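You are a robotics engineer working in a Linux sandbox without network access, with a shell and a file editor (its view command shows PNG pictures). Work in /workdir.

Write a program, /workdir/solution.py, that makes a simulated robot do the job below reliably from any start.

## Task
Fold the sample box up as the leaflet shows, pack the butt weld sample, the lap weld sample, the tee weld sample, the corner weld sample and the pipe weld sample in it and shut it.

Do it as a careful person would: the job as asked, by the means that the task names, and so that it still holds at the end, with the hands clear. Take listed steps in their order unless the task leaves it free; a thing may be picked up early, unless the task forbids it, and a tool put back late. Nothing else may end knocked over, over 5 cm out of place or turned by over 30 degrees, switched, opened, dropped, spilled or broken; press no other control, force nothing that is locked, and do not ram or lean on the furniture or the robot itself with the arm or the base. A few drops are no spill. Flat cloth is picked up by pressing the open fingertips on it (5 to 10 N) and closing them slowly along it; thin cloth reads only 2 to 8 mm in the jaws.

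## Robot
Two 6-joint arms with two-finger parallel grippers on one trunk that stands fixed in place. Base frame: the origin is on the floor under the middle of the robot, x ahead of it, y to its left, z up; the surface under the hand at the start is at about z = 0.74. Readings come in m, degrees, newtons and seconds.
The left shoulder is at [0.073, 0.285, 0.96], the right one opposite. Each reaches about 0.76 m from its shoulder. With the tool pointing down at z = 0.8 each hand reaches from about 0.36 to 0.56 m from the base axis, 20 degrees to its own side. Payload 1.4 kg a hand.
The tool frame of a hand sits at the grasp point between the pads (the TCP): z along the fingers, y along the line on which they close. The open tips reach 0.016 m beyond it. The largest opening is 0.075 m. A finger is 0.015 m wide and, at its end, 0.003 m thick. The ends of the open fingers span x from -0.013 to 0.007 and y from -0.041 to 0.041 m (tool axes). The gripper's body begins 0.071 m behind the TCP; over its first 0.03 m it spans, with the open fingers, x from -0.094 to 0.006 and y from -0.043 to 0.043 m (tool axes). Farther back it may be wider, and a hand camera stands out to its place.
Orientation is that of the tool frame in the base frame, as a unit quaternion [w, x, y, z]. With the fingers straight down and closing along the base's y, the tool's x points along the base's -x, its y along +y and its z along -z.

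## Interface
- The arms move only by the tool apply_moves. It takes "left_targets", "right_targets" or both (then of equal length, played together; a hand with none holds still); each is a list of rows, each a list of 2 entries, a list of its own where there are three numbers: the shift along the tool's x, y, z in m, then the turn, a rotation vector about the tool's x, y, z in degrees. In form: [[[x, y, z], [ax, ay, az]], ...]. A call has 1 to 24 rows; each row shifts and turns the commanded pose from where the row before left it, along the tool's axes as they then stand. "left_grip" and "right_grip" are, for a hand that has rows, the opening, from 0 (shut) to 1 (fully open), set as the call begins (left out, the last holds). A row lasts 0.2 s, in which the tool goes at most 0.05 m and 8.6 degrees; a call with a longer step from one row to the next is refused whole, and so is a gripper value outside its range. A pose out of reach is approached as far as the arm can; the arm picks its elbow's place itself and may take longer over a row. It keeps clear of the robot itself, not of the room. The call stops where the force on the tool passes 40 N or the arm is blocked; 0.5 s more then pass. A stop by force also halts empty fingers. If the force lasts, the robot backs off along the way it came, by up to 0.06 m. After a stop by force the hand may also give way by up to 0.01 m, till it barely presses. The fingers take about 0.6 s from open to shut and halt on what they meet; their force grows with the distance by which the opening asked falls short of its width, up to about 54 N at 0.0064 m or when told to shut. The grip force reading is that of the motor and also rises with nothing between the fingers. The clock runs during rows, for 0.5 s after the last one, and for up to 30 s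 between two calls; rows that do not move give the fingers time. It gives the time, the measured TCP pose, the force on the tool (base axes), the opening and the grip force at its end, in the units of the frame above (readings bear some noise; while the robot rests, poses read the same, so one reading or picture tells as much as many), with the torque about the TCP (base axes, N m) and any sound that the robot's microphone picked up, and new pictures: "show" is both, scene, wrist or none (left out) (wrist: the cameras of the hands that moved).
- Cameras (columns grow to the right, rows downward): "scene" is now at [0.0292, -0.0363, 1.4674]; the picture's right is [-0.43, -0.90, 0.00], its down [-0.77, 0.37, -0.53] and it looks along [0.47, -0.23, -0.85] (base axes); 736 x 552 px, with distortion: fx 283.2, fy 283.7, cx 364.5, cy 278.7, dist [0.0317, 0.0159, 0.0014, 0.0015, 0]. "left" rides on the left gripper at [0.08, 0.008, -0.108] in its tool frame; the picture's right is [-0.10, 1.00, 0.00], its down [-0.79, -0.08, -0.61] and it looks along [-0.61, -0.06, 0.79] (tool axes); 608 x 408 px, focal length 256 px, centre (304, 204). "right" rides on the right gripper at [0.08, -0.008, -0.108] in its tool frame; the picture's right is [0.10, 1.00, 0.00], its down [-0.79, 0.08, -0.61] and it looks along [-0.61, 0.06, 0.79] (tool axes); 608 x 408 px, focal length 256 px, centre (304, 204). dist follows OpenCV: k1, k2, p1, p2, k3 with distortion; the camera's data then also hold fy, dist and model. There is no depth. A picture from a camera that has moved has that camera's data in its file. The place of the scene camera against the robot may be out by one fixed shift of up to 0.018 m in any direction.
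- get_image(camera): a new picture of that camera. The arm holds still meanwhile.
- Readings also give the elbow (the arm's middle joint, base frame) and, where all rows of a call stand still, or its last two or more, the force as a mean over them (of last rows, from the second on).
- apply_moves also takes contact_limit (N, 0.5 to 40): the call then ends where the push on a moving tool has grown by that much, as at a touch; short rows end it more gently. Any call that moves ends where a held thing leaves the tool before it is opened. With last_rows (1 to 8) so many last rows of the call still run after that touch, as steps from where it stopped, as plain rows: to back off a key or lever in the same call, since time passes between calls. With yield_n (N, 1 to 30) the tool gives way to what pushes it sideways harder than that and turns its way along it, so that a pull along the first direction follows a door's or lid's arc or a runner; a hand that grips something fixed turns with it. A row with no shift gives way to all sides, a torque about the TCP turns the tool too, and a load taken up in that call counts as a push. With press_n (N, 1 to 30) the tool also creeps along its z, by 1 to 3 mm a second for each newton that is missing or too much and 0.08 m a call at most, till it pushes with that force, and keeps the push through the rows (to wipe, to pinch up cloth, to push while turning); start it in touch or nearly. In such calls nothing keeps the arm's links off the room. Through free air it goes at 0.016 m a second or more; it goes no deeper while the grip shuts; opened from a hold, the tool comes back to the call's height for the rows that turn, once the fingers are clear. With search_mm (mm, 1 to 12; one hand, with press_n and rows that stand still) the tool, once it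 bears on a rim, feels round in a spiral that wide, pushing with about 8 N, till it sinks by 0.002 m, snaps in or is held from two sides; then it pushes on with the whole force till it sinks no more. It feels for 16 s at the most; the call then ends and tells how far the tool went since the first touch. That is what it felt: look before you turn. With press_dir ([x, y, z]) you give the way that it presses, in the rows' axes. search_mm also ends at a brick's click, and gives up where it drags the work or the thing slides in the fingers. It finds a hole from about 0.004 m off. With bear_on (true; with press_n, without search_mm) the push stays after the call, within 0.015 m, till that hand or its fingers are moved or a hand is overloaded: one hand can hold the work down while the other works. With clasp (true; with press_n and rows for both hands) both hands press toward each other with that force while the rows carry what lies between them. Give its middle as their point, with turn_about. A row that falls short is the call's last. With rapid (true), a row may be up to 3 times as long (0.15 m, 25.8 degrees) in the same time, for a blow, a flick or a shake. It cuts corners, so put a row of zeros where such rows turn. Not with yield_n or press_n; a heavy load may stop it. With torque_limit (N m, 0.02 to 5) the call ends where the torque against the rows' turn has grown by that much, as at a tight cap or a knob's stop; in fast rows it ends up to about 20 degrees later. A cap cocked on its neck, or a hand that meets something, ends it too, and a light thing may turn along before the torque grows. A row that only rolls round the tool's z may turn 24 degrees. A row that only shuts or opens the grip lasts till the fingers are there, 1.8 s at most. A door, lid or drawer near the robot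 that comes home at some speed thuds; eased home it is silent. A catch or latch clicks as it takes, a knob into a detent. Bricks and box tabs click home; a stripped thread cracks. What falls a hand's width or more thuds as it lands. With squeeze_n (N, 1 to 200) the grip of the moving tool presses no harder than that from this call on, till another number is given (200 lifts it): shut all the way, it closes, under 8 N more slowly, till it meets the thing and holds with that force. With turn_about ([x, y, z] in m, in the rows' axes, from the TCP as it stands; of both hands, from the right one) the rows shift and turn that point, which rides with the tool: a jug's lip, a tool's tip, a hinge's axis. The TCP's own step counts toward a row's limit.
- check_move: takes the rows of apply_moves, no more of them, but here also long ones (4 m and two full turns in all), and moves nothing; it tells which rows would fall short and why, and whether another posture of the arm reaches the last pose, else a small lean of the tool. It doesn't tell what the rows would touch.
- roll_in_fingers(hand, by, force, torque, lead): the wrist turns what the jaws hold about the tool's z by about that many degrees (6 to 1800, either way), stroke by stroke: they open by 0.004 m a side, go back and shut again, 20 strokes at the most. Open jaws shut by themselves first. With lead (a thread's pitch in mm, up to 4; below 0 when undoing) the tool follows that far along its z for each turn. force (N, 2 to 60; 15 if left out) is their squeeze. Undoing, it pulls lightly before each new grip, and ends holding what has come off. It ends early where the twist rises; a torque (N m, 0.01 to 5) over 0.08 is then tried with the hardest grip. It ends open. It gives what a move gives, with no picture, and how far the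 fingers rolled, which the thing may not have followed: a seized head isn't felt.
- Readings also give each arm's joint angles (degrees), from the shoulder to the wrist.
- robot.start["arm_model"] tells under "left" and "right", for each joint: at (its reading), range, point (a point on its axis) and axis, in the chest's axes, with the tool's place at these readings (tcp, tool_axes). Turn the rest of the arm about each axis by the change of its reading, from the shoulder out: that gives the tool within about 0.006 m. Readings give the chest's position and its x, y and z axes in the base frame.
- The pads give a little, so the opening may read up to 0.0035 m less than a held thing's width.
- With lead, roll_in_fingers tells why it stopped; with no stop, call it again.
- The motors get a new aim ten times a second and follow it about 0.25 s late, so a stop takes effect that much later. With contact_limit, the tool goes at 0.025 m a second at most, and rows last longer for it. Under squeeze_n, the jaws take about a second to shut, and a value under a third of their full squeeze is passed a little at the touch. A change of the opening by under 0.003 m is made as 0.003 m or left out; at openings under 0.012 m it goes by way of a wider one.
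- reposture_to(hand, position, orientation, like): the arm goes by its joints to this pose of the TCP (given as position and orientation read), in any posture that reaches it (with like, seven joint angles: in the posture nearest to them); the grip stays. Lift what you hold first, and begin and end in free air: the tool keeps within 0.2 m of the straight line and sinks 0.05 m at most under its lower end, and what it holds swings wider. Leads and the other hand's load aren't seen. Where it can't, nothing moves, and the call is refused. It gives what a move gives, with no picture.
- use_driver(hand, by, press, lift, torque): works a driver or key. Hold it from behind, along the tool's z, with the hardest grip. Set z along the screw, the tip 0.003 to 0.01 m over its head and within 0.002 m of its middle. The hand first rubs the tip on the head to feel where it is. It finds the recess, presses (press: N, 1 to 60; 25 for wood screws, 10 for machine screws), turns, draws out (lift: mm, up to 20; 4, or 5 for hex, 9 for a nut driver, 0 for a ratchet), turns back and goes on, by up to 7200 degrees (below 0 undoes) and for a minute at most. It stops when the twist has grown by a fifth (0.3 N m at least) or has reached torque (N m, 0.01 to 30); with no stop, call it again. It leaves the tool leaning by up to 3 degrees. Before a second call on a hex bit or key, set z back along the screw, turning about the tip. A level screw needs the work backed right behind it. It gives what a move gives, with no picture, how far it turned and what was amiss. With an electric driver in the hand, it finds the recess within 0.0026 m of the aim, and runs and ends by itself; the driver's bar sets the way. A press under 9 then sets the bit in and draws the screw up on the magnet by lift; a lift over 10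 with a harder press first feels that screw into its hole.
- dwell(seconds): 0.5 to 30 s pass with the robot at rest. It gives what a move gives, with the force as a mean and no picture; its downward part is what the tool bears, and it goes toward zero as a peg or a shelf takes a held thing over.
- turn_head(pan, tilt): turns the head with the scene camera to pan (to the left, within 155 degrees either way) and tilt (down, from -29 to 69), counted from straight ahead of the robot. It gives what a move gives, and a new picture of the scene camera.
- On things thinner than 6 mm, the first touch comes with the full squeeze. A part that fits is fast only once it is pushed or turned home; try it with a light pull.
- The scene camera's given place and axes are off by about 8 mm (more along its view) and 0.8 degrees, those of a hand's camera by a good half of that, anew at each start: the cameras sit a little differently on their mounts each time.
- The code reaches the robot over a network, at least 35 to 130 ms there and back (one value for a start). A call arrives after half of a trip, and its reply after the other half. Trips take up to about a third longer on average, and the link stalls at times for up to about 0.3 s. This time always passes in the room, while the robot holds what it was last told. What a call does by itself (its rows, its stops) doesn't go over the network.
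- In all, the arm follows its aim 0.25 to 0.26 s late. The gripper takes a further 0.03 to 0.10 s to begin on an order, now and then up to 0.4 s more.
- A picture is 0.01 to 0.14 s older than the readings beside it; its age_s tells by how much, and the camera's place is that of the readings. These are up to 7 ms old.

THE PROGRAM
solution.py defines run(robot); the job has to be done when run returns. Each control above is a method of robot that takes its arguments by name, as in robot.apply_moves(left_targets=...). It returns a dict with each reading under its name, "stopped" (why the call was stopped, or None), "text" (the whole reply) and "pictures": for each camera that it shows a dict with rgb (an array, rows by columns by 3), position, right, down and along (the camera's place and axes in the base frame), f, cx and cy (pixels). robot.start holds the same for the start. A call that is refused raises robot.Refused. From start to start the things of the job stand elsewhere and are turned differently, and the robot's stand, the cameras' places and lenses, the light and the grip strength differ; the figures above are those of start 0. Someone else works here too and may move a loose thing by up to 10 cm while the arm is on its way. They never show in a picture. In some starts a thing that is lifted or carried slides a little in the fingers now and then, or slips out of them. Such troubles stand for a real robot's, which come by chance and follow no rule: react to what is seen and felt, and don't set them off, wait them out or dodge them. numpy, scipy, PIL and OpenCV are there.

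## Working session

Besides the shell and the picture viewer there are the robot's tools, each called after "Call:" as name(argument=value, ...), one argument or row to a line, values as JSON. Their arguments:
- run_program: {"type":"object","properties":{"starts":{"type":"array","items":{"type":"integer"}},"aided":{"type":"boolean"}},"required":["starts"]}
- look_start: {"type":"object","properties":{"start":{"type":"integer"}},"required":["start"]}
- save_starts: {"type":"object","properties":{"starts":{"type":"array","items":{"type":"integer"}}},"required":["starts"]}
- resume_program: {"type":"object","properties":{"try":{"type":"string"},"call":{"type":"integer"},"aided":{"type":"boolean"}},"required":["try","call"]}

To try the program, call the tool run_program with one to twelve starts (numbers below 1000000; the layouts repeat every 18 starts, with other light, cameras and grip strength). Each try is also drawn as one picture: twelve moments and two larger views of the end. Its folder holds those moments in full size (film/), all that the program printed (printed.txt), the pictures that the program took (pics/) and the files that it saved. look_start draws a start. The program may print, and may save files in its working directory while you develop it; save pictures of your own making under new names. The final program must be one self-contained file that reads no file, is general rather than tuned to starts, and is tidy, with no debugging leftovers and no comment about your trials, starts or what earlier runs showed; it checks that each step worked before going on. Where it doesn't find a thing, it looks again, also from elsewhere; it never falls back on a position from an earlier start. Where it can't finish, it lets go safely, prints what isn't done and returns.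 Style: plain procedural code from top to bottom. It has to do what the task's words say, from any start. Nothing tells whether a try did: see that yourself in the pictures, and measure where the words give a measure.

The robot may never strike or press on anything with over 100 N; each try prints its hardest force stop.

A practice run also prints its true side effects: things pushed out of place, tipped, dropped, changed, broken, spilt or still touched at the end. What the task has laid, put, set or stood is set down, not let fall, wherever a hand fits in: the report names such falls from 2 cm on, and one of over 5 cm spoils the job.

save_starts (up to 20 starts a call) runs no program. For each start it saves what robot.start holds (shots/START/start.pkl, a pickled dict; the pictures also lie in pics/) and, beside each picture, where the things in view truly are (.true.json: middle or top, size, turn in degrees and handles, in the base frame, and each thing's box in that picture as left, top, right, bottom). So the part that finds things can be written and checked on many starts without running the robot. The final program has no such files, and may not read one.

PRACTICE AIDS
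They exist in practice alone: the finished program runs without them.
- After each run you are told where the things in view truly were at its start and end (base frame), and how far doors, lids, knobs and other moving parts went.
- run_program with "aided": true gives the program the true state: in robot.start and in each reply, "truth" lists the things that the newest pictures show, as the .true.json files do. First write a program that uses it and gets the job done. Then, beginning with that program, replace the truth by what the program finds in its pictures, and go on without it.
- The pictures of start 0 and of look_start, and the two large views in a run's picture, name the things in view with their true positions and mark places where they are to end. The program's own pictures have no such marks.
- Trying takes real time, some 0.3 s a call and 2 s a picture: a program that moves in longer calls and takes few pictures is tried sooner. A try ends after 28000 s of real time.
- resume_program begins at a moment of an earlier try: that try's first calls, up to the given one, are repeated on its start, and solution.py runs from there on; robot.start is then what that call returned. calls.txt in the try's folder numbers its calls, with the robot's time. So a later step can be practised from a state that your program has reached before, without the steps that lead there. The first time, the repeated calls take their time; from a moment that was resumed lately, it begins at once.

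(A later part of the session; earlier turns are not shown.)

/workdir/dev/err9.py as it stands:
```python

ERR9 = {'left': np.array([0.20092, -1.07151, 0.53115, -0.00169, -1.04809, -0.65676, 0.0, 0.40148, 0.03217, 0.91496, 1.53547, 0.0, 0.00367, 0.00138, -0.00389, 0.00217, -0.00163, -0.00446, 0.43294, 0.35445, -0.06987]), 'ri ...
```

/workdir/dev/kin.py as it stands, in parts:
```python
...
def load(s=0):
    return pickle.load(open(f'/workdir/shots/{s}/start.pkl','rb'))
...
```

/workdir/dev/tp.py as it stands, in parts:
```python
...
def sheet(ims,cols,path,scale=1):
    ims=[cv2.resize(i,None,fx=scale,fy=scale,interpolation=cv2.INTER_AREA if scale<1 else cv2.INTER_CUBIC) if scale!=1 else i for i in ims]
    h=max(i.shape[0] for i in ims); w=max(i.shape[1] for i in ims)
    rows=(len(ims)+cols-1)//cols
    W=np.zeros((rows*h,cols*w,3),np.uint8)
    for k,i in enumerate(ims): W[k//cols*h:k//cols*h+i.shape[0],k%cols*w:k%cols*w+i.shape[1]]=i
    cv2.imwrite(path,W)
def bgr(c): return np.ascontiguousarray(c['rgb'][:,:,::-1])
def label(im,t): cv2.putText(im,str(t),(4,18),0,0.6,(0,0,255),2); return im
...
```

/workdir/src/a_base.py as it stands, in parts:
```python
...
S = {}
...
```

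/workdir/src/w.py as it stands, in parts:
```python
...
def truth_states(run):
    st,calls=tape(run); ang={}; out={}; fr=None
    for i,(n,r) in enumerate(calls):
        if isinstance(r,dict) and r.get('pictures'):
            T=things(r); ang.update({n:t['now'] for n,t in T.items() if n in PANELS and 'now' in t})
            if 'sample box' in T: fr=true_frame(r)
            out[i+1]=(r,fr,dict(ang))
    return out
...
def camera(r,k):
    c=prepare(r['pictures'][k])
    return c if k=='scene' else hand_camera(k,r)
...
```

```bash
cd /workdir/src; cat h_track.py i_fold.py
```

```text
SIDES = ("far side", "near side")
GIVE = 0.007  # how far the arms bend, unseen by their motors, before the card slides
# Poses from which a hand's camera overlooks the box: the tip (m) in the box's frame, the fingers' way and the camera's side.
OUTLOOKS = {"left": [((0, 0.05, 0.15), (0, 0, -1), (0, 1, 0)), ((-0.03, 0.06, 0.16), (0, 0, -1), (-1, 0, 0)), ((0.02, 0.1, 0.14), (0, -0.3, -1), (-0.5, 1, 0))],
            "right": [((-0.085, -0.16, 0.17), (0.27, 0, -1), (-1, 0, 0)), ((0, -0.22, 0.2), (0, 0.1, -1), (0, -1, 0)), ((-0.06, -0.2, 0.17), (0.2, 0.2, -1), (-1, -1, 0))]}
CLOSE_LOOKS = {"front wall": ((0, 0.09, 0.12), -UP, (-1, 0, 0)), "far wing": ((0.04, -0.16, 0.16), (0.27, 0, -1), (-1, 0, 0))}
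for name, m in (("far", 1), ("near", -1)):
    CLOSE_LOOKS[name + " side"] = (0.1 * m, 0, 0.12), -UP, (0, 1, 0)
    for end, n in (("front", 1), ("back", -1)):
        CLOSE_LOOKS[f"{name} {end} ear"] = (0.056 * m, 0.075 * n, 0.1), -UP, (-1, 0, 0)


def see_box(hand, *choices):
    """Measure the box's place in this hand's newest picture, and from each list of choices the angles that suit. Tells whether that worked."""
    prepare(S["last"]["pictures"][hand])
    cam, angles, free = hand_camera(hand, S["last"]), S["angles"], [name for options in choices for name in options[0]]
    steady = [name for name in PANELS if not any(name in carried_by(loose) for loose in free)]
    frame = slide_to_fit(cam, S["frame"], angles, 0.021, 6, steady)
    for options in choices:
        angles = swing_to_fit(cam, frame, angles, options)
    names = free + [name for name in SIDES if name not in free and angles.get(name, 0) > 25]
    frame, angles, spread, _ = refine(cam, frame, angles, [0.005, 0.005, 0.002, 0.7, 0.7, 2], names, (0.003, 0.002, 0.0012))
    strength, mean = agreement(cam, frame, angles)
    if strength < 60 or mean < 0.3 or max(spread[:2]) > 0.002 or any(agreement(cam, frame, angles, carried_by(next(iter(options[0]))))[0] < 3 for options in choices):
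        return False
    S["frame"], S["angles"] = frame_of(place_of(frame)), angles
    return True


def raised(hand, height=0.88):
    p, R, _ = S["aim"][hand]
    return np.r_[p[:2], max(p[2], height)], R


def overlook(hand, *choices):
    """Look at the box from one outlook after the other, till it is measured."""
    for outlook in [CLOSE_LOOKS[name] for options in choices for name in options[0] if name in CLOSE_LOOKS] + OUTLOOKS[hand]:
        go(**{hand: [raised(hand), at(*outlook)]}, show="wrist", rest=3)
        if see_box(hand, *choices):
            return
    raise RuntimeError("the box is not where it was")


def look(hand, *choices):
    """Measure the box in the hand's newest picture, else from elsewhere."""
    if not (hand in S["last"].get("pictures", {}) and see_box(hand, *choices)):
        overlook(hand, *choices)


def park(*hands):
    go(**{hand: [raised(hand), PARK[hand]] for hand in hands}, rest=0)


def let_go():
    """Open both hands where they stand, draw them back and park them."""
    for hand in HANDS:
        for stage in range(3):
            try:
                p, R = true_pose(hand)
                S["aim"][hand] = p, R, NO_FORCE
                if stage == 0:
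                    go(**{hand: (p, R)}, grips={hand: np.clip(S["last"][hand + "_width"] / 0.075 + 0.15, 0.3, 1)}, rest=3)
                elif stage == 1 and p[2] < 0.9:
                    go(**{hand: (p - 0.05 * R[:, 2] + 0.02 * UP, R)}, step=0.015, rest=0)
                elif stage == 2:
                    park(hand)
                    anchor(hand)
            except (RuntimeError, S["robot"].Refused):
                pass


def find_box(hand, *choices):
    """Seek the box all over the table with the scene camera, then measure it from near."""
    park(*HANDS)
    frame = box_in_scene(scene_camera(), 0.2)
    if frame is not None:
        S["frame"] = frame_of(place_of(frame))
    overlook(hand, *choices)


def see_to(what, act, done, hand, *choices, tries=4):
    """Act till the step is done. After a mishap, let go and find the box again."""
    lost = False
    for _ in range(tries):
        try:
            if lost:
                find_box(hand, *choices)
            lost = False
            if not done():
                act()
            if done():
                return
        except (RuntimeError, S["robot"].Refused) as mishap:
            print(f"{what}: {mishap}")
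            lost = True
            let_go()
    raise RuntimeError(f"could not {what}")


def off_place(place, shift, turn):
    now = place_of(S["frame"])
    return apart(now, place) > shift or abs(now[2] - place[2]) > turn


def drag_fingers(height, press=0, pull=np.zeros((2, 3))):
    """Aims for the shut left hand on the base and the shut right hand on the lid."""
    origin, B = S["frame"]
    aims = {}
    for hand, spot, R, force in zip(HANDS, ((0, 0.02), (0.02, -0.2)), (DOWN, axes([0, 0.25, -1], [0, -1, 0])), pull - press * UP):
        aims[hand] = origin + B @ [*spot, height] - R @ TIP, R, np.r_[force, np.cross(R @ TIP, force)]
    return aims


def drag(place):
    """Press both shut hands on the card and slide it to this place."""
    start = place_of(S["frame"])
    for height in (0.15, 0.015):
        go(**{hand: [raised(hand), aim] if height > 0.1 else aim for hand, aim in drag_fingers(height).items()}, grips=dict.fromkeys(HANDS, 0), squeeze_n=20, rest=0)
    go(**drag_fingers(CARD - 0.002), step=0.004, rest=0)
    go(**drag_fingers(CARD, 5))
    began = np.array([true_pose(hand)[0] - aim[0] for hand, aim in drag_fingers(CARD).items()])
    tracks = {hand: [] for hand in HANDS}
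    way = max(apart(start, place), 0.002 * abs(start[2] - place[2]))
    for share in np.linspace(0, 1 + GIVE / way, int(way / 0.008) + 3)[1:]:
        S["frame"] = frame_of(start + share * (place - start))
        for hand, aim in drag_fingers(CARD, 5).items():
            tracks[hand].append(aim)
    play(tracks)
    pull = np.zeros((2, 3))
    for _ in range(4):
        lag = (began - [true_pose(hand)[0] - aim[0] for hand, aim in drag_fingers(CARD).items()]) * [1, 1, 0]
        if abs(lag).max() < 0.002:
            break
        pull = np.clip(pull + 110 * lag, -4, 4)
        go(**drag_fingers(CARD, 5, pull))
    go(**{hand: (true_pose(hand)[0] + 0.002 * UP, S["aim"][hand][1]) for hand in HANDS}, rest=1)
    go(**drag_fingers(0.13), rest=0)
    park("right")
    overlook("left")


def bring_to(place, shift=0.018, turn=7):
    """Drag the box to this place where it stands too far from it."""
    for _ in range(3):
        if off_place(place, shift, turn):
            drag(np.array(place))
    if off_place(place, shift + 0.006, turn + 2):
        raise RuntimeError("the box would not slide")


# Where the box is to stand (x, y, yaw) so that the arms reach well.
FLAT_PLACE, NEAR_PLACE, WORK_PLACE = (0.32, 0.14, 0), (0.367, 0.145, 0), (0.335, 0.135, 0)
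TIP_PLACE, ROLL_PLACE = (0.335, 0.15, 0), (0.355, 0.135, 0)
FAR_WING_PLACE, NEAR_WING_PLACE, PACK_PLACE = (0.358, 0.14, -8), (0.374, 0.14, 4), (0.34, 0.125, 0)
EARS = ("far back ear", "near back ear", "far front ear", "near front ear")
BACK_WALL = span("back wall", 0, 45)
SET_TIME = 4


def angle(name):
    return S["angles"].get(name, 0)


def on_panel(name, angles, point, heading, camera, back=0, moment=0):
    """An aim that has the panel between the jaws: the tip at a point of the flat blank (mm), the fingers along heading."""
    R, t = folded(name, angles)
    Z = np.array([cd(heading), sd(heading), 0])
    tip = np.r_[np.array(point) / 1000, CARD / 2] - back * Z
    p, tool, wrench = at(R @ tip + t, R @ Z, R @ np.cross(UP, Z) * camera)
    return p, tool, wrench + np.r_[0, 0, 0, S["frame"][1] @ R @ np.cross(crease(name)[1], UP) * moment]


def pinch(hand, aim, squeeze):
    if not 0.0004 < shut(hand, aim, squeeze) < 0.012:
        raise RuntimeError("the fingers missed the card")


def side_lean(name, tilt):
    return 0 if name == "far side" else 0.75 * max(0, tilt - 20)


def straddle(name, inside, tilt, width, press=0, z=CARD, outer=0):
    """The inner fingertip on the base, inside (m) from the crease; the outer finger beyond the side's edge."""
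    hinge, out = crease(name)
    Z, X, lean = out * sd(tilt) - UP * cd(tilt), np.array([0, 1.0, 0]), side_lean(name, tilt)
    Z, X = Z * cd(lean) - X * sd(lean), X * cd(lean) + Z * sd(lean)
    side = -np.sign(axes(Z, X)[:, 1] @ out)
    p, R, wrench = at(hinge * [1, 1, 0] - out * inside + UP * z, Z, X, [0, 0, -press], np.array([-0.002, side * (width / 2 + 0.001), 0.016]))
    return p, R, wrench + np.r_[-outer * UP, np.cross(R @ [-0.002, -side * width / 2, 0.016], -outer * UP)]


def side_grip(name, hand, bend, lean=0, back=0, moment=0):
    m, h = (1 if name == "far side" else -1), (1 if hand == "left" else -1)
    return on_panel(name, {name: bend}, (104 * m, 0), 90 + 90 * m + lean * m * h, -m * h, back, moment)


def lever_side(name):
    """Clamp the side's edge against a fingertip that bears on the base, and rock the hand to bend the side up.
    Tells whether the side came up so far that the hand now holds it by its faces."""
    def stance_of(bend):
        return min(0.025, 0.069 - 0.0535 * cd(bend)), 0.0535 * sd(bend)

    def width(tilt):
        return inside * cd(tilt) + np.sqrt(max(0.0535 ** 2 - (rise + inside * sd(tilt)) ** 2, 0)) - 0.001

    go(left=[raised("left", 0.86), straddle(name, 0.015, -2, 0.075, z=0.085)], grips={"left": 1}, show="wrist", rest=3)
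    look("left", span(name, 0, 70))
    (inside, rise), top, first = stance_of(angle(name)), 43, 17 if name == "far side" else 9
    go(left=[straddle(name, inside, -2, 0.075, z=0.07), straddle(name, inside, -2, 0.075, z=0.01)], step=0.02)
    go(left=straddle(name, inside, -2, 0.075, z=-0.003), step=0.004)
    go(left=straddle(name, inside, -2, 0.075, first, z=0, outer=2.5), step=0.02)
    play({"left": between(S["aim"]["left"], straddle(name, inside, -2, width(0), first, outer=1.5), 3)}, grips={"left": 0}, squeeze_n=11, rest=3)
    play({"left": [straddle(name, inside, tilt, width(tilt), min(17, first + tilt)) for tilt in np.r_[1, 5.5:top + 1:7.5]]}, rest=0)
    if angle(name) > 15 and S["last"]["left_width"] < 0.035:
        pinch("left", side_grip(name, "left", 125, side_lean(name, 35)), 40)
        return True
    shift = np.clip(NEAR_PLACE[0] - S["frame"][0][0], 0, 0.015) if name == "near side" else 0
    p, R, wrench = straddle(name, inside, top, 0.075, 3)
    go(left=(p + [shift, 0, 0], R, wrench), grips={"left": 1}, rest=1)
    go(left=[(p + [shift, 0, 0.03] + S["frame"][1] @ crease(name)[1] * 0.01, R), straddle(name, 0.015, 0, 0.075, z=0.12)], show="wrist")
    look("left", span(name, 0, 80))
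    return False


def pinch_side(name, hand, lean):
    go(**{hand: [raised(hand), side_grip(name, hand, 88, lean, 0.08)]}, grips={hand: 0.8}, show="wrist", rest=3)
    see_box(hand, span(name, angle(name) - 15, angle(name) + 15))
    p, R, _ = side_grip(name, hand, 88, lean)
    go(**{hand: (p + S["frame"][1] @ crease(name)[1] * 0.025 * cd(angle(name)), R)}, step=0.02)
    pinch(hand, (p, R), 40)


def overfold_side(name, hand, lean, start):
    """Bend the held side far past upright and give the crease time to set."""
    go(**{hand: [side_grip(name, hand, a, lean, moment=max(a - 90, 0) / 130) for a in np.linspace(start, 146 - lean / 16, 5)[1:]]})
    S["robot"].dwell(seconds=SET_TIME)
    go(**{hand: [side_grip(name, hand, a, lean) for a in np.linspace(145, 88, 4)[1:]]})


def leave_side(name, hand, place, lean=0):
    """Carry the box by the held side to this place, let go and look."""
    S["frame"] = frame_of(place)
    go(**{hand: side_grip(name, hand, 86, lean)}, step=0.015)
    go(**{hand: side_grip(name, hand, 86, lean)}, grips={hand: 0.45}, rest=2)
    go(**{hand: side_grip(name, hand, 86, lean, 0.085)}, show="wrist")
    S["angles"][name] = 80
    look(hand, span(name, 35, 100))


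def fold_far_side():
    name = "far side"
    if angle(name) > 45:
        bring_to(WORK_PLACE, 0.04, 10)
        pinch_side(name, "left", 0)
        overfold_side(name, "left", 0, 90)
    else:
        bring_to(FLAT_PLACE, 0.022 if angle(name) > 5 else 0.014, 9 if angle(name) > 5 else 5)
        if not lever_side(name):
            return
        overfold_side(name, "left", 0, 120)
    leave_side(name, "left", NEAR_PLACE)


def fold_near_side():
    name = "near side"
    if angle(name) <= 45:
        bring_to(NEAR_PLACE, 0.015, 7)
        if lever_side(name):
            leave_side(name, "left", WORK_PLACE)
        return
    bring_to((0.337, 0.125, 0))
    park("left")
    pinch_side(name, "right", 33)
    overfold_side(name, "right", 33, 90)
    leave_side(name, "right", WORK_PLACE, 33)


def ear_grip(name, bend, back=0, side=87):
    m, n = (1 if "far" in name else -1), (1 if "front" in name else -1)
    return on_panel(name, {PANELS[name][0]: side, name: bend}, (121 * m, 114 * n), 90 + 90 * m, -n, back, max(bend - 90, 0) / 300)


def on_blank(height, press=0):
    return at([0, -0.25, 0.005 + height], [0, sd(30), -cd(30)], [0, -1, 0], -press * UP)


def fold_ear(name):
    """Bend an ear in, while the right hand holds the blank down by its lid."""
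    if S["aim"]["right"][0][2] > TABLE + 0.04:
        bring_to(WORK_PLACE)
        go(right=[raised("right"), on_blank(0.12), on_blank(0.012)], grips={"right": 1}, rest=1)
        go(right=on_blank(-0.002), step=0.004, rest=1)
        go(right=on_blank(0, 14))
        overlook("left")
    first = max(angle(name), 15)
    p, R = ear_grip(name, angle(name), 0, angle(PANELS[name][0]))[0], ear_grip(name, first)[1]
    go(left=(p + 0.055 * UP, R), grips={"left": 0.7}, rest=0)
    go(left=(p, R), step=0.02)
    pinch("left", ear_grip(name, first), 30)
    go(left=[ear_grip(name, a) for a in np.linspace(first, 145, 12)[1:]], turn=8.3)
    S["robot"].dwell(seconds=SET_TIME)
    go(left=[ear_grip(name, a) for a in np.linspace(145, 88, 5)[1:]], turn=8.3, rest=1)
    go(left=ear_grip(name, 88), grips={"left": 0.3}, rest=3)
    go(left=ear_grip(name, 88, 0.06), show="wrist")
    S["angles"][name] = 84
    look("left", span(name, -10, 100))


def tipped(pose, name, bend, press=0):
    """The aim carried along as the box is tipped about the crease of this wall."""
    origin, B = S["frame"]
    hinge, out = crease(name)
    turn, pivot = rot(B @ np.cross(UP, out), bend), origin + B @ hinge
    return pivot + turn @ (pose[0] - pivot), turn @ pose[1], np.r_[-press * UP, 0, 0, 0]


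def tip_box(grip, wall, top):
    """Tip the held box onto this wall, so that the table bends its crease."""
    go(left=[tipped(grip, wall, a, 2) for a in np.linspace(0, top, 9)[1:]])
    S["robot"].dwell(seconds=SET_TIME)
    go(left=[tipped(grip, wall, a) for a in np.linspace(top, 0, 9)[1:]])


def raise_front_wall():
    def grip(bend, back=0):
        return on_panel("far side", {"far side": bend}, (110, 30), 158, -1, back)

    bring_to(WORK_PLACE)
    go(left=[raised("left", 0.85), grip(angle("far side"), 0.07)], grips={"left": 0.5}, rest=0)
    go(left=grip(angle("far side")), step=0.02)
    pinch("left", grip(88), 60)
    S["frame"] = frame_of(TIP_PLACE)
    go(left=grip(88), step=0.015, rest=0)
    tip_box(grip(88), "front wall", 76)
    S["frame"] = frame_of(ROLL_PLACE)
    go(left=grip(88), step=0.015)
    go(left=grip(88), grips={"left": 0.4}, rest=3)
    go(left=grip(88, 0.07), rest=0)
    overlook("left", span("front wall", 0, 70))


def astride(tip, tilt, width, force=(0, 0, 0)):
    """The left hand with its jaws along v: the leading fingertip at (v, z) in mm, the fingers pointing back by tilt."""
    return at(np.r_[0, tip] / 1000, [0, -sd(tilt), -cd(tilt)], [-1, 0, 0], force, np.array([-0.002, -width / 2, 0.016]))


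def on_inner_wall(front, fold, reach, tilt, push):
    """The leading fingertip on the inner wall's outer face, reach (mm) from the base along the card."""
    top = min(0.6 * fold, 90)
    R, t = folded("inner wall", {"front wall": front, "wall top": top, "inner wall": fold - top})
    tip = R @ [0, 0.074 + reach / 1000, -0.001] + t
    return astride(1000 * tip[1:], tilt, 0.05, push * R[:, 2] if np.isscalar(push) else push)


def near_grip(bend, back=0, press=0):
    p, R, _ = on_panel("near side", {"near side": bend}, (-110, -8), 30, -1, back)
    return p, R, np.r_[-press * UP, 0, 0, 0]


# The inner wall's way over the ears: its bend, the finger's place on it (mm), the hand's tilt and its push (N).
ROLL = ((25, 96, 35, (0, -2, -1)), (50, 95, 20, (0, -2, -2.5)), (75, 93, 5, (0, -1, -4)), (100, 91, 0, (0, 0, -4)),
        (120, 91, 0, (0, 1, -4)), (140, 91, 0, (0, 2, -4)), (160, 93, 0, (0, 3, -3)))
FRONT_STATES = [{"front wall": front, "wall top": 0.55 * fold, "inner wall": 0.45 * fold} for front in range(10, 76, 4) for fold in (0, 35, 70, 105)]
FRONT_STATES += [{"front wall": 88, "wall top": top, "inner wall": inner} for top, inner in ((79, 100), (70, 108), (70, 90))]


def roll_front_wall():
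    """Hold the near side; push the front wall up, roll the inner wall over the ears and press its tabs home."""
    bring_to(ROLL_PLACE, 0.015)
    p, R = near_grip(angle("near side"))[0], near_grip(88)[1]
    go(right=[raised("right"), (p - 0.07 * R[:, 2], R)], left=[raised("left"), astride((190, 120), 45, 0.05)], grips={"right": 0.5, "left": 0.67}, rest=0)
    go(right=(p, R), step=0.02)
    pinch("right", near_grip(91, 0, 1), 60)
    go(right=near_grip(91, 0, 6))
    first = angle("front wall") - 7
    go(left=[astride((190, 55), 45, 0.05), on_inner_wall(first, 0, 96, 45, 0)], rest=0)
    go(left=[on_inner_wall(a, 0, 96, 45, 1) for a in np.linspace(first + 8, 86, 6)], step=0.015)
    for fold, reach, tilt, push in ROLL:
        go(left=on_inner_wall(88, fold, reach, tilt, push), step=0.006, turn=4)
    go(left=astride((50, 11), -8, 0.05, (0, 3, 0)), step=0.005, turn=3)
    go(left=astride((62, 11), -8, 0.016), grips={"left": 0}, squeeze_n=60, step=0.01, rest=7)
    go(left=astride((66, 13), 0, 0.009), step=0.005, turn=3)
    for height, opening in ((13, 0.125), (6, 0.125), (8, 0.17), (8, 0.3)):
        go(left=astride((66, height), 0, 0.009), grips={"left": opening}, step=0.002, rest=4)
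    go(left=astride((70, 100), 0, 0), right=near_grip(91, 0, 1))
    go(right=near_grip(90), grips={"right": 0.4}, rest=2)
    go(right=near_grip(90, 0.08), rest=0)
    park("right")
    look_at_front()


def look_at_front():
    go(left=astride((70, 105), 0, 0), grips={"left": 0.5}, show="wrist")
    look("left", FRONT_STATES)


def seat_tabs():
    """Grip the double wall lightly and slide down it, so that the tabs go into their slots."""
    go(left=astride((55, 100), 0, 0.03), grips={"left": 0.4}, rest=0)
    go(left=astride((55, 28), 0, 0.03), step=0.02)
    go(left=astride((70, 28), 0, 0), grips={"left": 0}, squeeze_n=18, rest=6)
    for height in (22, 12):
        if S["clicks"] < 2:
            go(left=astride((70, height), 0, 0, -21 * UP), step=0.003)
    go(left=true_pose("left"))
    go(left=S["aim"]["left"], grips={"left": 0.3})
    look_at_front()


def is_rolled():
    return angle("wall top") + angle("inner wall") > 145


def lock_front_wall():
    if not is_rolled():
        S["clicks"] = 0
        roll_front_wall()
    if is_rolled() and S["clicks"] < 2:
        seat_tabs()


def holder(bend=89, back=0, press=0):
    p, R, _ = on_panel("near side", {"near side": bend}, (-112, 15), -32, 1, back)
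    return p, R, np.r_[-press * UP, 0, 0, 0]


def take_hold():
    """Grip the near side with the left hand, unless it does so already."""
    if not 0.0004 < S["last"]["left_width"] < 0.008:
        bring_to(WORK_PLACE, 0.045, 14)
        go(left=[raised("left"), holder(back=0.07)], grips={"left": 0.5}, rest=0)
        go(left=holder(), step=0.02)
        pinch("left", holder(), 60)


def carry(place):
    take_hold()
    S["frame"] = frame_of(place)
    go(left=holder(), step=0.015, rest=1)
    go(left=holder(press=6))


def look_at_lid(*choices):
    overlook("right", BACK_WALL, *choices)


def raise_back_wall():
    carry((0.335, 0.145, 0))
    tip_box(holder(), "back wall", 66)
    carry(FAR_WING_PLACE)
    S["angles"]["back wall"] = 25
    look_at_lid()


def wing_grip(name, bend, back=0):
    m = 1 if name == "far wing" else -1
    return on_panel(name, {**S["angles"], name: bend}, (116 * m, -222), 95 + 5 * m, m, back, bend / 900)


def fold_wing(name):
    place, first = (FAR_WING_PLACE, 10) if name == "far wing" else (NEAR_WING_PLACE, 38)
    if off_place(place, 0.008, 4) or S["last"]["left_width"] > 0.008:
        carry(place)
        look_at_lid()
    first = max(first, angle(name))
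    p, R = wing_grip(name, angle(name))[0], wing_grip(name, first)[1]
    go(right=[(p - 0.07 * R[:, 2] + 0.04 * UP, R), (p - 0.06 * R[:, 2], R)], grips={"right": 0.7}, rest=0)
    go(right=(p, R), step=0.02)
    pinch("right", wing_grip(name, first), 40)
    go(right=[wing_grip(name, a) for a in np.linspace(first, 152, 12)[1:]], turn=8.3)
    S["robot"].dwell(seconds=SET_TIME)
    go(right=[wing_grip(name, a) for a in np.linspace(152, 90, 5)[1:]], turn=8.3, rest=1)
    go(right=wing_grip(name, 90), grips={"right": 0.3}, rest=3)
    go(right=wing_grip(name, 90, 0.08), rest=0)
    S["angles"][name] = 86
    look_at_lid(span(name, 0, 100))


def flap_grip(bend, back=0):
    return on_panel("flap", {**S["angles"], "lid": angle("lid") - bend / 8, "flap": bend}, (0, -282), 62, 1, back, bend / 900)


def fold_flap():
    if off_place(NEAR_WING_PLACE, 0.008, 4) or S["last"]["left_width"] > 0.008:
        carry(NEAR_WING_PLACE)
        look_at_lid()
    first, top = angle("flap"), 108 + angle("flap") / 4
    p, R, _ = flap_grip(first, 0.07)
    go(right=[(p + 0.05 * UP, R), (p, R)], grips={"right": 0.7}, rest=0)
    go(right=flap_grip(first), step=0.02)
    pinch("right", flap_grip(first), 40)
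    go(right=[flap_grip(a) for a in np.linspace(first, top, 10)[1:]], turn=8.3)
    S["robot"].dwell(seconds=SET_TIME)
    go(right=[flap_grip(a) for a in np.linspace(top, 0.6 * top, 4)[1:]], turn=8.3, rest=1)
    go(right=flap_grip(0.6 * top), grips={"right": 0.4}, rest=2)
    go(right=flap_grip(0.6 * top, 0.07), rest=0)
    S["angles"]["flap"] = 60
    look_at_lid(span("flap", -10, 90))


def release_box():
    carry(PACK_PLACE)
    go(left=holder(), rest=1)
    go(left=holder(), grips={"left": 0.35}, rest=2)
    go(left=holder(back=0.08), rest=0)
    park("left")
    look_at_lid()


def fold_box():
    for name, act in zip(SIDES, (fold_far_side, fold_near_side)):
        see_to(f"fold the {name}", act, lambda: angle(name) >= 76, "left", span(name, 0, 100), tries=10)
    for name in EARS:
        see_to(f"fold the {name}", lambda: fold_ear(name), lambda: angle(name) >= 74, "left", span(name, -10, 100))
    go(right=raised("right", 0.8), rest=0)
    park("right")
    see_to("raise the front wall", raise_front_wall, lambda: angle("front wall") >= 28, "left", span("front wall", 0, 70))
    see_to("lock the front wall", lock_front_wall, lambda: S["clicks"] >= 2 and is_rolled(), "left", FRONT_STATES, tries=6)
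    see_to("raise the back wall", raise_back_wall, lambda: angle("back wall") >= 17, "right", BACK_WALL)
    for name in ("far wing", "near wing"):
        see_to(f"fold the {name}", lambda: fold_wing(name), lambda: angle(name) >= 74, "right", BACK_WALL, span(name, 0, 100))
    see_to("fold the flap", fold_flap, lambda: angle("flap") >= 48, "right", BACK_WALL, span("flap", -10, 90))
    see_to("set the box ready", release_box, lambda: S["last"]["left_width"] > 0.008 and not off_place(PACK_PLACE, 0.02, 9), "right", BACK_WALL)
```

```bash
cd /workdir/src; cat j_pack.py k_shut.py z_run.py dev.py w.py t8.py dry.py v1.py x4.py
```

```text
def blank_room():
    """How far each cell is from all places that the flat blank takes or passes."""
    start = place_of(S["frame"])
    return room_from_blank([start + share * (FLAT_PLACE - start) for share in np.linspace(0, 1, 7)] + [NEAR_PLACE, WORK_PLACE, (0.335, 0.125, 0), (0.362, 0.135, 0)])


def find_samples():
    """Note the loose samples, looking in more directions where some are missing."""
    found, count = [], len(SAMPLES) - len(S["packed"])
    for heading in (0, -22, 25, 55):
        for sample in sweep_for_samples(heading) if len(found) < count and (heading >= 0 or S["table_edge"] < -0.52) else []:
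            if is_loose(sample) and all(apart(sample["foot"], other["foot"]) > 0.035 for other in found):
                found.append(sample)
    S["samples"] = sorted(found, key=lambda sample: -sample["quality"])[:count]


def is_loose(sample):
    """Whether this may be a sample that is yet to be packed, and not a part of the other things on the table."""
    u, v, _ = S["frame"][1].T @ (sample["foot"] - S["frame"][0])
    packed = angle("front wall") > 60 and abs(u) < 0.095 and abs(v) < 0.08
    return not packed and (sample["foot"][1] < S["sample_side"] or S["bare"][cell_of(sample["foot"])] > 0.015)


def clear_the_way():
    """Set aside every sample that lies on the blank or where it is to go."""
    map_ground(scene_camera())
    S["bare"], S["sample_side"] = distance_to(~S["wood"]), S["frame"][0][1] - 0.17
    find_samples()
    room = blank_room()
    for _ in range(12):
        in_way = [sample for sample in S["samples"] if room[cell_of(sample["foot"])] < 0.04]
        if not in_way:
            return park("right")
        sample = min(in_way, key=lambda sample: sample["foot"][1])
        try:
            hold = pick(sample)
            if hold:
                set_aside(sample, hold, room, 0.79)
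                continue
        except (RuntimeError, S["robot"].Refused) as mishap:
            print(f"set a sample aside: {mishap}")
        put_back()
        find_samples()
    raise RuntimeError("could not clear the blank")


def put_back():
    """Lower whatever the right hand still holds till it rests, then let go."""
    if holding() and S["last"]["right_finger_force"] > 10:
        p, R = true_pose("right")
        try:
            go(right=(np.r_[p[:2], TABLE + 0.014], R), step=0.01, contact_limit=12)
        except (RuntimeError, S["robot"].Refused):
            pass
    let_go()


def free_slot(half):
    """The place (u, v) in the box that has the most room for a sample of these half sizes, the corners first."""
    def crowding(slot):
        return sum(max(0, (half + other + [0.01, 0.004] - abs(slot - place)).min()) for place, other in S["packed"])
    edge = 0.066 - half[0]
    return min(np.array([(edge, 0.024), (-edge, 0.024), (edge, -0.033), (-edge, -0.033), (0, -0.004), (0, 0.024), (0, -0.033)]), key=crowding)


def over_box():
    return at([0, -0.05, 0.135], [0.12, sd(22), -cd(22)], [0, -1, 0])


def put_in_box(sample, hold):
    """Carry the held sample over the lid and set it down in the box."""
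    go(right=travel(over_box(), 0.885), step=0.03, show="wrist", rest=3)
    look("right", BACK_WALL)
    half = np.array([0.025, 0.018] if hold["width"] > 0.042 else [0.018 if hold["width"] < 0.02 else hold["width"] / 2, 0.025])
    slot = free_slot(half)
    foot, heading = S["frame"][0] + S["frame"][1] @ [*slot, CARD], place_of(S["frame"])[2] + 90
    tilts = np.arange(np.clip(hold["tilt"] - 12, 18, 28), 34, 2)
    tilt = next((t for t in tilts if margin("right", *leaning(tip_on(foot, heading, t) + 0.07 * UP, heading, t)) > 4), tilts[-1])
    set_down(hold, foot, heading, tilt, TABLE + 0.075)
    S["packed"].append((slot, half))
    S["samples"] = [other for other in S["samples"] if other is not sample]
    go(right=over_box(), rest=0)


def pack_samples():
    """Put the samples into the box, the handiest first. One that can only be had by its end is first brought nearer."""
    for _ in range(16):
        try:
            if not S["samples"]:
                find_samples()
            if not S["samples"]:
                break
            sample = min(S["samples"], key=lambda sample: plan_grip(sample)[-1])
            hold = pick(sample)
            if not hold:
                raise RuntimeError("it was not where it had been seen")
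            if hold["short"]:
                set_aside(sample, hold, room_from_blank([place_of(S["frame"])]), 0.79)
            else:
                put_in_box(sample, hold)
        except (RuntimeError, S["robot"].Refused) as mishap:
            print(f"pack a sample: {mishap}")
            put_back()
            S["samples"] = []
    park("right")


TUCK = [0.2, -sd(28), -cd(28)], [-1, 0, 0]
SPAN = 0.072
# The lid's way up and over: the back wall's and the lid's bend, the finger's place on the lid (mm), the hand's pitch and its push (N).
LIFT = ((14, 0, 120, 20, 0), (30, 0, 110, 22, 0.5), (50, 3, 90, 30, 1), (62, 6, 80, 33, 1))
SWING = ((70, 10, 72, 33, 1), (88, 25, 62, 30, 1.5))
LID_STATES = [{"back wall": wall, "lid": lid} for wall in range(10, 86, 5) for lid in range(0, min(wall + 21, 61), 10)]
LID_STATES += [{"back wall": 88, "lid": lid, "flap": min(lid + 5, 86)} for lid in range(50, 96, 3)]


def on_lid(wall, lid, reach, pitch, push=0, width=0):
    """The right hand's upper fingertip on the lid's outer face, reach (mm) from its crease."""
    R, t = folded("lid", {"back wall": wall, "lid": lid})
    tip = R @ [0, -0.1271 - reach / 1000, -0.002] + t
    return at(tip, [0, cd(pitch), -sd(pitch)], [-1, 0, 0], push * R[:, 2], TIP + [0, width / 2, 0])


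def over_corner(lid, push):
    """One right fingertip on the lid and the other behind the upright back wall."""
    return on_lid(90, lid, 62, np.degrees(np.arcsin((0.062 * sd(lid) - 0.003 * cd(lid) + 0.001) / SPAN)), push, SPAN)


def on_front(v, z, push=0, press=0):
    """The shut left fingertips at (v, z) in mm by the front wall."""
    return at([0, v / 1000, z / 1000], *TUCK, [0, -push, -press])


def lid_bend():
    return angle("back wall") + angle("lid")


def swing_lid():
    """Hold the front wall down and bring the lid over, till its flap hangs above that wall."""
    overlook("right", LID_STATES)
    low = lid_bend() < 70
    p, R, _ = on_lid(11, 0, 165, 20) if low else on_lid(45, 0, 80, 33)
    go(right=[raised("right"), (p + [0, -0.03, 0.08], R), (p + [0, -0.02, 0.02], R), (p, R)],
       left=[raised("left"), on_front(100, 90)], grips=dict.fromkeys(HANDS, 0), squeeze_n=30, rest=0)
    go(left=on_front(69, 68), step=0.02, rest=0)
    go(left=on_front(69, 54), step=0.004, rest=0)
    go(left=on_front(69, 57, 0, 8))
    if low:
        go(right=[on_lid(*stage) for stage in LIFT], step=0.012, rest=0)
    go(right=[on_lid(*stage, SPAN) for stage in SWING], grips={"right": SPAN / 0.075}, step=0.01, rest=0)
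    go(right=over_corner(42, 1.5), step=0.006)
    go(left=[on_front(72, 62), on_front(115, 70)], rest=0)
    go(right=over_corner(64, 2), left=[on_front(120, 112), on_front(92, 112)], step=0.008)


def shut_lid():
    """Push the flap in behind the front wall, with the finger as a shoehorn, and press the lid home."""
    swing_lid()
    for stage in ((80, 106, 0), (70, 94, 2), (62, 82, 3), (62, 61, 3)):
        go(left=on_front(*stage), step=0.004)
    go(right=over_corner(80, 5), step=0.003)
    go(left=[on_front(85, 68), on_front(80, 90), on_front(52, 85)], right=over_corner(83, 3), step=0.012)
    go(left=on_front(52, 54, 0, 3), step=0.004)
    S["robot"].dwell(seconds=SET_TIME)
    p, R, _ = over_corner(90, 0)
    go(right=(p - 0.06 * R[:, 2], R), left=on_front(52, 100), step=0.01, rest=0)
    park(*HANDS)
    S["robot"].dwell(seconds=SET_TIME)
    overlook("right", LID_STATES)


def shut_box():
    see_to("shut the lid", shut_lid, lambda: lid_bend() >= 173, "right", LID_STATES)
    park(*HANDS)


def measure_arms():
    for pan in (0, -15, 15):
        try:
            park(*HANDS)
            S["robot"].turn_head(pan=pan, tilt=65)
            return calibrate()
        except (RuntimeError, S["robot"].Refused) as mishap:
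            print(f"measure the arms: {mishap}")
            S["errors"] = dict.fromkeys(HANDS, ARM_USUAL)
            let_go()
    raise RuntimeError("could not measure the arms against the blank")


def run(robot):
    begin(robot)
    undone = ["folding the box", "packing the samples", "shutting the box"]
    try:
        measure_arms()
        clear_the_way()
        fold_box()
        undone.remove("folding the box")
        pack_samples()
        if len(S["packed"]) == len(SAMPLES):
            undone.remove("packing the samples")
        shut_box()
        undone.remove("shutting the box")
    except (RuntimeError, robot.Refused) as mishap:
        print(f"Stopped: {mishap}.")
        put_back()
    print(f"Not done: {', '.join(undone)} ({len(S['packed'])} samples are in)." if undone else "The box is folded, packed and shut.")


import pickle, os, sys, io, traceback


class Tape:
    def __init__(self, robot, resume):
        self.robot, self.Refused, self.n, self.old = robot, robot.Refused, 0, []
        self.start = robot.start
        if resume:
            self.out, sys.stdout = sys.stdout, io.StringIO()
            self.start, old = pickle.load(open(f"/workdir/runs/{resume[0]}/tape.pkl", "rb"))
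            self.old = old[:resume[1]]
        self.calls = []

    def __getattr__(self, name):
        def call(**k):
            self.n += 1
            if self.n <= len(self.old):
                was, r = self.old[self.n - 1]
                assert was == name, (self.n, was, name)
                if self.n == len(self.old):
                    sys.stdout = self.out
                    print("=========== resumed at", self.n)
            else:
                try:
                    r = getattr(self.robot, name)(**k)
                except self.Refused as e:
                    r = str(e)
            self.calls.append((name, r))
            if isinstance(r, str):
                print("!! refused", r[:150])
                raise self.Refused(r)
            if r.get("stopped") or "out of reach" in r["text"]:
                print("!!", self.n, r["stopped"], [l[:160] for l in r["text"].split("\n") if "out of reach" in l])
            if r.get("heard"):
                print("heard", self.n, r["heard"])
            if r.get("truth"):
                TRUTH.update({short(t["name"]): dict(t, call=self.n) for t in r["truth"]})
            r = dict(r)
            if r.get("pictures"):
                r["pictures"] = {k: dict(c) for k, c in r["pictures"].items()}
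            return r
        return call


TRUTH = {}


def short(name):
    return name.replace("sample box ", "").replace("left", "far").replace("right", "near").replace("lid flap", "flap").replace("lid wing", "wing").replace(" weld sample", "")


def true_place():
    t = TRUTH["sample box"]
    yaw = t["yaw"] % 360 - 180
    if "lid" in TRUTH and TRUTH["lid"]["call"] == t["call"] and abs(TRUTH.get("back wall", {}).get("now", 9)) < 3:
        d = np.array(TRUTH["lid"]["centre"]) - t["centre"]
        yaw += ((np.degrees(np.arctan2(d[1], d[0])) + 90 - yaw + 180) % 360 - 180) * 0.7
    return np.array([t["centre"][0], t["centre"][1], yaw])


def abbr(n):
    return n.replace('far ', 'F').replace('near ', 'N').replace(' wall', 'W').replace('front ear', 'fe').replace('back ear', 'be').replace('wall ', '')


def state(tag, hands=()):
    r = S["last"]
    out = f"[{tag}] #{S['robot'].n} t={r['time_s']:.0f}"
    if "frame" in S:
        p = place_of(S["frame"])
        out += f" box=({1000 * p[0]:.0f},{1000 * p[1]:.0f},{p[2]:.1f})"
        if "sample box" in TRUTH:
            d = p - true_place()
            out += f" err=({1000 * d[0]:.0f},{1000 * d[1]:.0f},{d[2]:.1f})" + (f" TILT{TRUTH['sample box']['tilt']}" if TRUTH['sample box']['tilt'] > 1 else "")
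    for n in PANELS:
        a, t = S["angles"].get(n, 0), TRUTH.get(n, {}).get("now")
        if abs(a) > 2 or (t and abs(t) > 2):
            out += f" {abbr(n)}={a:.0f}" + (f"/{t:.0f}" if t is not None and abs(t - a) > 2.5 else "")
    for h in hands:
        o, B = S["frame"]
        p, R = true_pose(h)
        cp, cR, _ = S["aim"][h]
        out += f"\n      {h[0]} tip={np.round(B.T @ (p + R @ TIP - o) * 1000, 1)} aim={np.round(B.T @ (cp + cR @ TIP - o) * 1000)} rot={np.round(B.T @ np.degrees(Rot.from_matrix(R @ cR.T).as_rotvec()), 1)} F={np.round(B.T @ r[h + '_wrist_force'], 1)} w={r[h + '_width']} m={margin(h, cp, cR):.0f}"
    print(out)


def sample_text(s):
    out = f"{s['kind']}({1000 * s['foot'][0]:.0f},{1000 * s['foot'][1]:.0f},{1000 * s['foot'][2] - 740:.0f},y{s['yaw'] % 180:.0f},q{s['quality']:.2f})"
    known = [(apart(TRUTH[n]["centre"], s["foot"]), n) for n in SAMPLES if n in TRUTH]
    if known:
        d, n = min(known)
        out += f"~{n[:3] if n != s['kind'] else ''}{1000 * d:.0f}"
    return out


def show_samples():
    print("  samples", f"edge {S['table_edge']:.3f}", *map(sample_text, S["samples"]))


def spy(name, after):
    inner = globals().get(name)
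    if inner is None:
        return

    def outer(*a, **k):
        r = inner(*a, **k)
        after(r, *a, **k)
        return r
    globals()[name] = outer


def spy_agreement(r, cam, frame, angles, only=None):
    if only is None:
        S["q"] = r


spy("agreement", spy_agreement)
spy("see_box", lambda r, hand, *free: state(f"{hand[0]} {'ok' if r else 'BAD'} {S['q'][0]:.0f}/{S['q'][1]:.2f}"))
spy("pick", lambda r, sample: print(f"  pick #{S['robot'].n}", sample_text(sample), r and {k: round(float(v), 4) for k, v in r.items()}))
spy("set_down", lambda r, hold, foot, heading, tilt, height: print(f"  down #{S['robot'].n}", np.round(foot, 3), round(heading), round(tilt)))
spy("drag", lambda r, place: print("  dragged to", place))
spy("find_samples", lambda r: show_samples())
spy("calibrate", lambda r: state("cal"))
job = run


def run(robot):
    screen, sys.stdout = sys.stdout, open("log.txt", "w")
    tape = Tape(robot, RESUME)
    try:
        job(tape)
    except Exception:
        traceback.print_exc(file=sys.stdout)
    finally:
        if tape.n <= len(tape.old) and tape.old:
            print(sys.stdout.getvalue()[-1500:], file=tape.out)
        sys.stdout.flush()
        print(open("log.txt").read().splitlines()[-1][:100], file=screen)
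        pickle.dump((tape.start, tape.calls), open("tape.pkl", "wb"))
        pickle.dump({k: v for k, v in S.items() if k in ("errors", "scene_fix")}, open("cal.pkl", "wb"))


def restore(robot, run, **angles):
    begin(robot)
    S.update(pickle.load(open(f"/workdir/runs/{run}/cal.pkl", "rb")))
    for hand in HANDS:
        resync(hand)
        anchor(hand)
    park(*HANDS)
    robot.get_image(camera="scene")
    S["angles"] = {n: 89 for n in PANELS if n.endswith(("side", "ear", "wing"))}
    S["angles"].update({"front wall": 88, "wall top": 79, "inner wall": 100}, **angles)
    S["angles"].update({n: TRUTH[n]["now"] for n in PANELS if "now" in TRUTH.get(n, {})})
    S["frame"] = frame_of(true_place())
    S["table_edge"] = -0.43
import sys,glob,pickle,json,time,os
sys.path.insert(0,'/workdir/dev')
from tp import tape,shots,sheet,bgr,label
for f in sorted(glob.glob('/workdir/src/[a-n]_*.py')): exec(compile(open(f).read(),f,'exec'))
exec(open('/workdir/dev/err9.py').read())
def things(r=None):
    return {t["name"].replace("sample box ", "").replace("left","far").replace("right","near").replace("lid flap","flap").replace("lid wing","wing"): t for t in (r or S["last"]).get("truth", [])}
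def true_frame(r=None):
    T = things(r); t = T["sample box"]; yaw = t["yaw"] - 180
    if "lid" in T and abs(T.get("back wall", {}).get("now", 9)) < 3:
        d = np.array(T["lid"]["centre"]) - t["centre"]
        yaw = (yaw + ((np.degrees(np.arctan2(d[1], d[0])) + 90 - yaw + 180) % 360 - 180) * 0.7)
    return np.array([t["centre"][0], t["centre"][1], 0.74]), rot(UP, yaw)
def start(s):
    st=pickle.load(open(f'/workdir/shots/{s}/start.pkl','rb')); st['truth']=json.load(open(f'/workdir/shots/{s}/pics/000_scene.true.json'))['things']
    return st
def truth_states(run):
    st,calls=tape(run); ang={}; out={}; fr=None
    for i,(n,r) in enumerate(calls):
        if isinstance(r,dict) and r.get('pictures'):
            T=things(r); ang.update({n:t['now'] for n,t in T.items() if n in PANELS and 'now' in t})
            if 'sample box' in T: fr=true_frame(r)
            out[i+1]=(r,fr,dict(ang))
    return out
COL={0:(0,0,255),1:(255,0,255),2:(255,0,0),3:(0,255,0),4:(255,255,0)}
def draw(cam,frame,angles,k=1.2,tag=''):
    im=cv2.resize(bgr(cam),None,fx=k,fy=k,interpolation=cv2.INTER_CUBIC)
    sc=scan_marks(cam,frame,angles,0.002)
    for p,l,c in zip(sc['pixels'],sc['look'],sc['clear']):
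        if c: cv2.circle(im,tuple(np.int32(((p+0.5)*k-0.5)*16)),18,COL[l],-1,cv2.LINE_AA,4)
    return label(im,tag)
def camera(r,k):
    c=prepare(r['pictures'][k])
    return c if k=='scene' else hand_camera(k,r)
def diff(f,fr):
    d=1000*(f[0]-fr[0]); w=np.degrees(Rot.from_matrix(f[1]@fr[1].T).as_rotvec())
    return f"{d[0]:5.1f}{d[1]:6.1f}{d[2]:5.1f} y{w[2]:4.1f}"
exec(open('/workdir/src/w.py').read())
def test(run,calls,hand,choices,names):
    ts=truth_states(run); S.update(pickle.load(open(f'/workdir/runs/{run}/cal.pkl','rb')))
    for c in calls:
        r,fr,ang=ts[c]; S['last']=r; S['frame']=(fr[0]+[0.004,-0.004,0],fr[1]); S['angles']={**ang,**{n:30 for n in names}}
        t=time.time(); ok=see_box(hand,*choices)
        print(run,c,ok,diff(S['frame'],fr),[f"{S['angles'][n]:.0f}/{ang.get(n,0):.0f}" for n in names],f'{time.time()-t:.1f}s')
if __name__=='__main__':
    F=['front wall','wall top','inner wall']
    test('054_start16',(258,266,274,298),'left',[FRONT_STATES],F)
    test('054_start9',(198,205),'left',[FRONT_STATES],F)
    test('052_start9',(270,278,286),'left',[FRONT_STATES],F)
    for run in ('054_start16','054_start9'):
        pass
    test('054_start9',(137,),'left',[span('far back ear',-10,100)],['far back ear'])
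    test('054_start9',(146,),'left',[span('near back ear',-10,100)],['near back ear'])
    test('054_start9',(155,),'left',[span('far front ear',-10,100)],['far front ear'])
    test('054_start9',(163,),'left',[span('near front ear',-10,100)],['near front ear'])
    test('054_start9',(216,225,228,238,247),'right',[BACK_WALL,span('far wing',0,100),span('near wing',0,100),span('flap',-10,90)],['back wall','far wing','near wing','flap'])
exec(open('/workdir/src/w.py').read())
import model
class Fake:
    Refused=ValueError
    def __init__(self,run='054_start16'):
        self.start=dict(start(9)); self.log=[]; self.w={h:0.075 for h in HANDS}
    def apply_moves(self,**k):
        r=dict(self.start,stopped=None,text='',pictures={})
        tr={}
        for h in HANDS:
            if h+'_grip' in k: self.w[h]=max(0.075*k[h+'_grip'],0.0025)
            p,R=S['cmd'][h]; tr[h]=[]
            for d,a in k.get(h+'_targets',[]):
                p,R=p+R@d,R@Rot.from_rotvec(np.radians(a)).as_matrix(); tr[h].append((p,R))
            tr[h]=tr[h] or [(p,R)]
            r[h+'_position']=list(p); r[h+'_orientation']=list(np.roll(Rot.from_matrix(R).as_quat(),1)); r[h+'_width']=self.w[h]; r[h+'_finger_force']=50
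        for i in range(0,max(map(len,tr.values())),1):
            P={h:tr[h][min(i,len(tr[h])-1)] for h in HANDS}
            c={h:model.hand_cloud(h,*P[h],self.w[h]) for h in HANDS}
            self.log.append([model.gap(c['left'],c['right'])[0] if i%2==0 else 1]+[model.body_gap(c[h]) for h in HANDS]+[margin(h,*P[h]) for h in HANDS]+[self.shift]); self.shift=0
        self.start=r
        return r
    def dwell(self,**k): return self.start
    shift=0
bo=body_overlap
def body_overlap(*a):
    v=bo(*a); S['robot'].shift=max(S['robot'].shift,v); return v
def see_box(hand,*a): return True
def bring_to(*a): pass
def fresh(place,angles,errors=None):
    r=Fake(); begin(r); S['frame']=frame_of(place); S['angles']=dict(angles); S['table_edge']=-0.6
    if errors: S['errors']=errors
    park(*HANDS); r.log=[]; return r
def report(r,tag):
    L=np.array(r.log); print(f"{tag}: arms {1000*L[:,0].min():.0f} body {1000*L[:,1].min():.0f},{1000*L[:,2].min():.0f} joints {L[:,3].min():.0f},{L[:,4].min():.0f} shift {1000*L[:,5].max():.0f}"); r.log=[]
SIDED={'far side':84,'near side':80}
EARED={**SIDED,**{n:83 for n in EARS}}
exec(open('/workdir/src/w.py').read())
ims=[]
for arg in sys.argv[1:]:
    if 'start' in arg:
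        run=arg; ts=truth_states(run); S.update(pickle.load(open(f'/workdir/runs/{run}/cal.pkl','rb'))); continue
    r,fr,ang=ts[int(arg[:-1])]; k={'l':'left','r':'right','s':'scene'}[arg[-1]]
    cam=camera(r,k); 
    f=slide_to_fit(cam,fr,ang,0.012,2); f=refine(cam,f,ang,[0.005,0.005,0.002,0.7,0.7,2],[],(0.003,0.002,0.0012))[0]
    ims.append(draw(cam,f,ang,1.0,arg))
sheet(ims,2 if len(ims)<=4 else 3,'/workdir/v/a.png',1 if len(ims)<=4 else 0.9)


def run(robot):
    restore(robot, '055_start9', flap=55)
    overlook("right", LID_STATES)
    shut_box()
```

```bash
cd /workdir/src; cat ../dev/tp.py | head -50; ls ../runs | tail -20; cat > t11.py <<'E'
exec(open('/workdir/src/w.py').read())
ims=[]
for arg in sys.argv[1:]:
    if 'start' in arg:
        run=arg; ts=truth_states(run); S.update(pickle.load(open(f'/workdir/runs/{run}/cal.pkl','rb'))); continue
    r,fr,ang=ts[int(arg[:-1])]; k={'l':'left','r':'right','s':'scene'}[arg[-1]]
    cam=camera(r,k)
    t=cv2.GaussianBlur(cam['tint'],(0,0),2)
    ims.append(label(bgr(cam),arg)); ims.append(cv2.applyColorMap(np.uint8(np.clip((t-0.25)/0.45,0,1)*255),cv2.COLORMAP_JET))
sheet(ims,4,'/workdir/v/a.png',0.75)
E
python3 t11.py 058_start7 252r 058_start13 214l 058_start14 270l 058_start10 266l 058_start0 253l 058_start4 307l
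```

```text
import pickle,json,glob,sys
from base import *
def tape(run):
    return pickle.load(open(f'/workdir/runs/{run}/tape.pkl','rb'))
def shots(run,names=('left','right')):
    st,calls=tape(run); out=[]
    for i,(n,r) in enumerate(calls):
        if isinstance(r,dict):
            for k,c in (r.get('pictures') or {}).items():
                if k in names: out.append((i+1,k,c,r))
    return out
def sheet(ims,cols,path,scale=1):
    ims=[cv2.resize(i,None,fx=scale,fy=scale,interpolation=cv2.INTER_AREA if scale<1 else cv2.INTER_CUBIC) if scale!=1 else i for i in ims]
    h=max(i.shape[0] for i in ims); w=max(i.shape[1] for i in ims)
    rows=(len(ims)+cols-1)//cols
    W=np.zeros((rows*h,cols*w,3),np.uint8)
    for k,i in enumerate(ims): W[k//cols*h:k//cols*h+i.shape[0],k%cols*w:k%cols*w+i.shape[1]]=i
    cv2.imwrite(path,W)
def bgr(c): return np.ascontiguousarray(c['rgb'][:,:,::-1])
def label(im,t): cv2.putText(im,str(t),(4,18),0,0.6,(0,0,255),2); return im
if __name__=='__main__':
    run=sys.argv[1]; sel=sys.argv[2:]
    sh=shots(run,('left','right','scene'))
    ims=[label(bgr(c),f'{i}{k[0]}') for i,k,c,r in sh if f'{i}{k[0]}' in sel]
    if not ims: print(' '.join(f'{i}{k[0]}' for i,k,c,r in sh))
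    else: sheet(ims,2 if len(ims)<=4 else 3,'/workdir/v/a.png',1 if len(ims)<=4 else 0.75)
053_start16
053_start9
054_start16
054_start9
055_start16
055_start9
056_start9
057_start9
058_start0
058_start1
058_start10
058_start12
058_start13
058_start14
058_start17
058_start2
058_start4
058_start6
058_start7
058_start8
```

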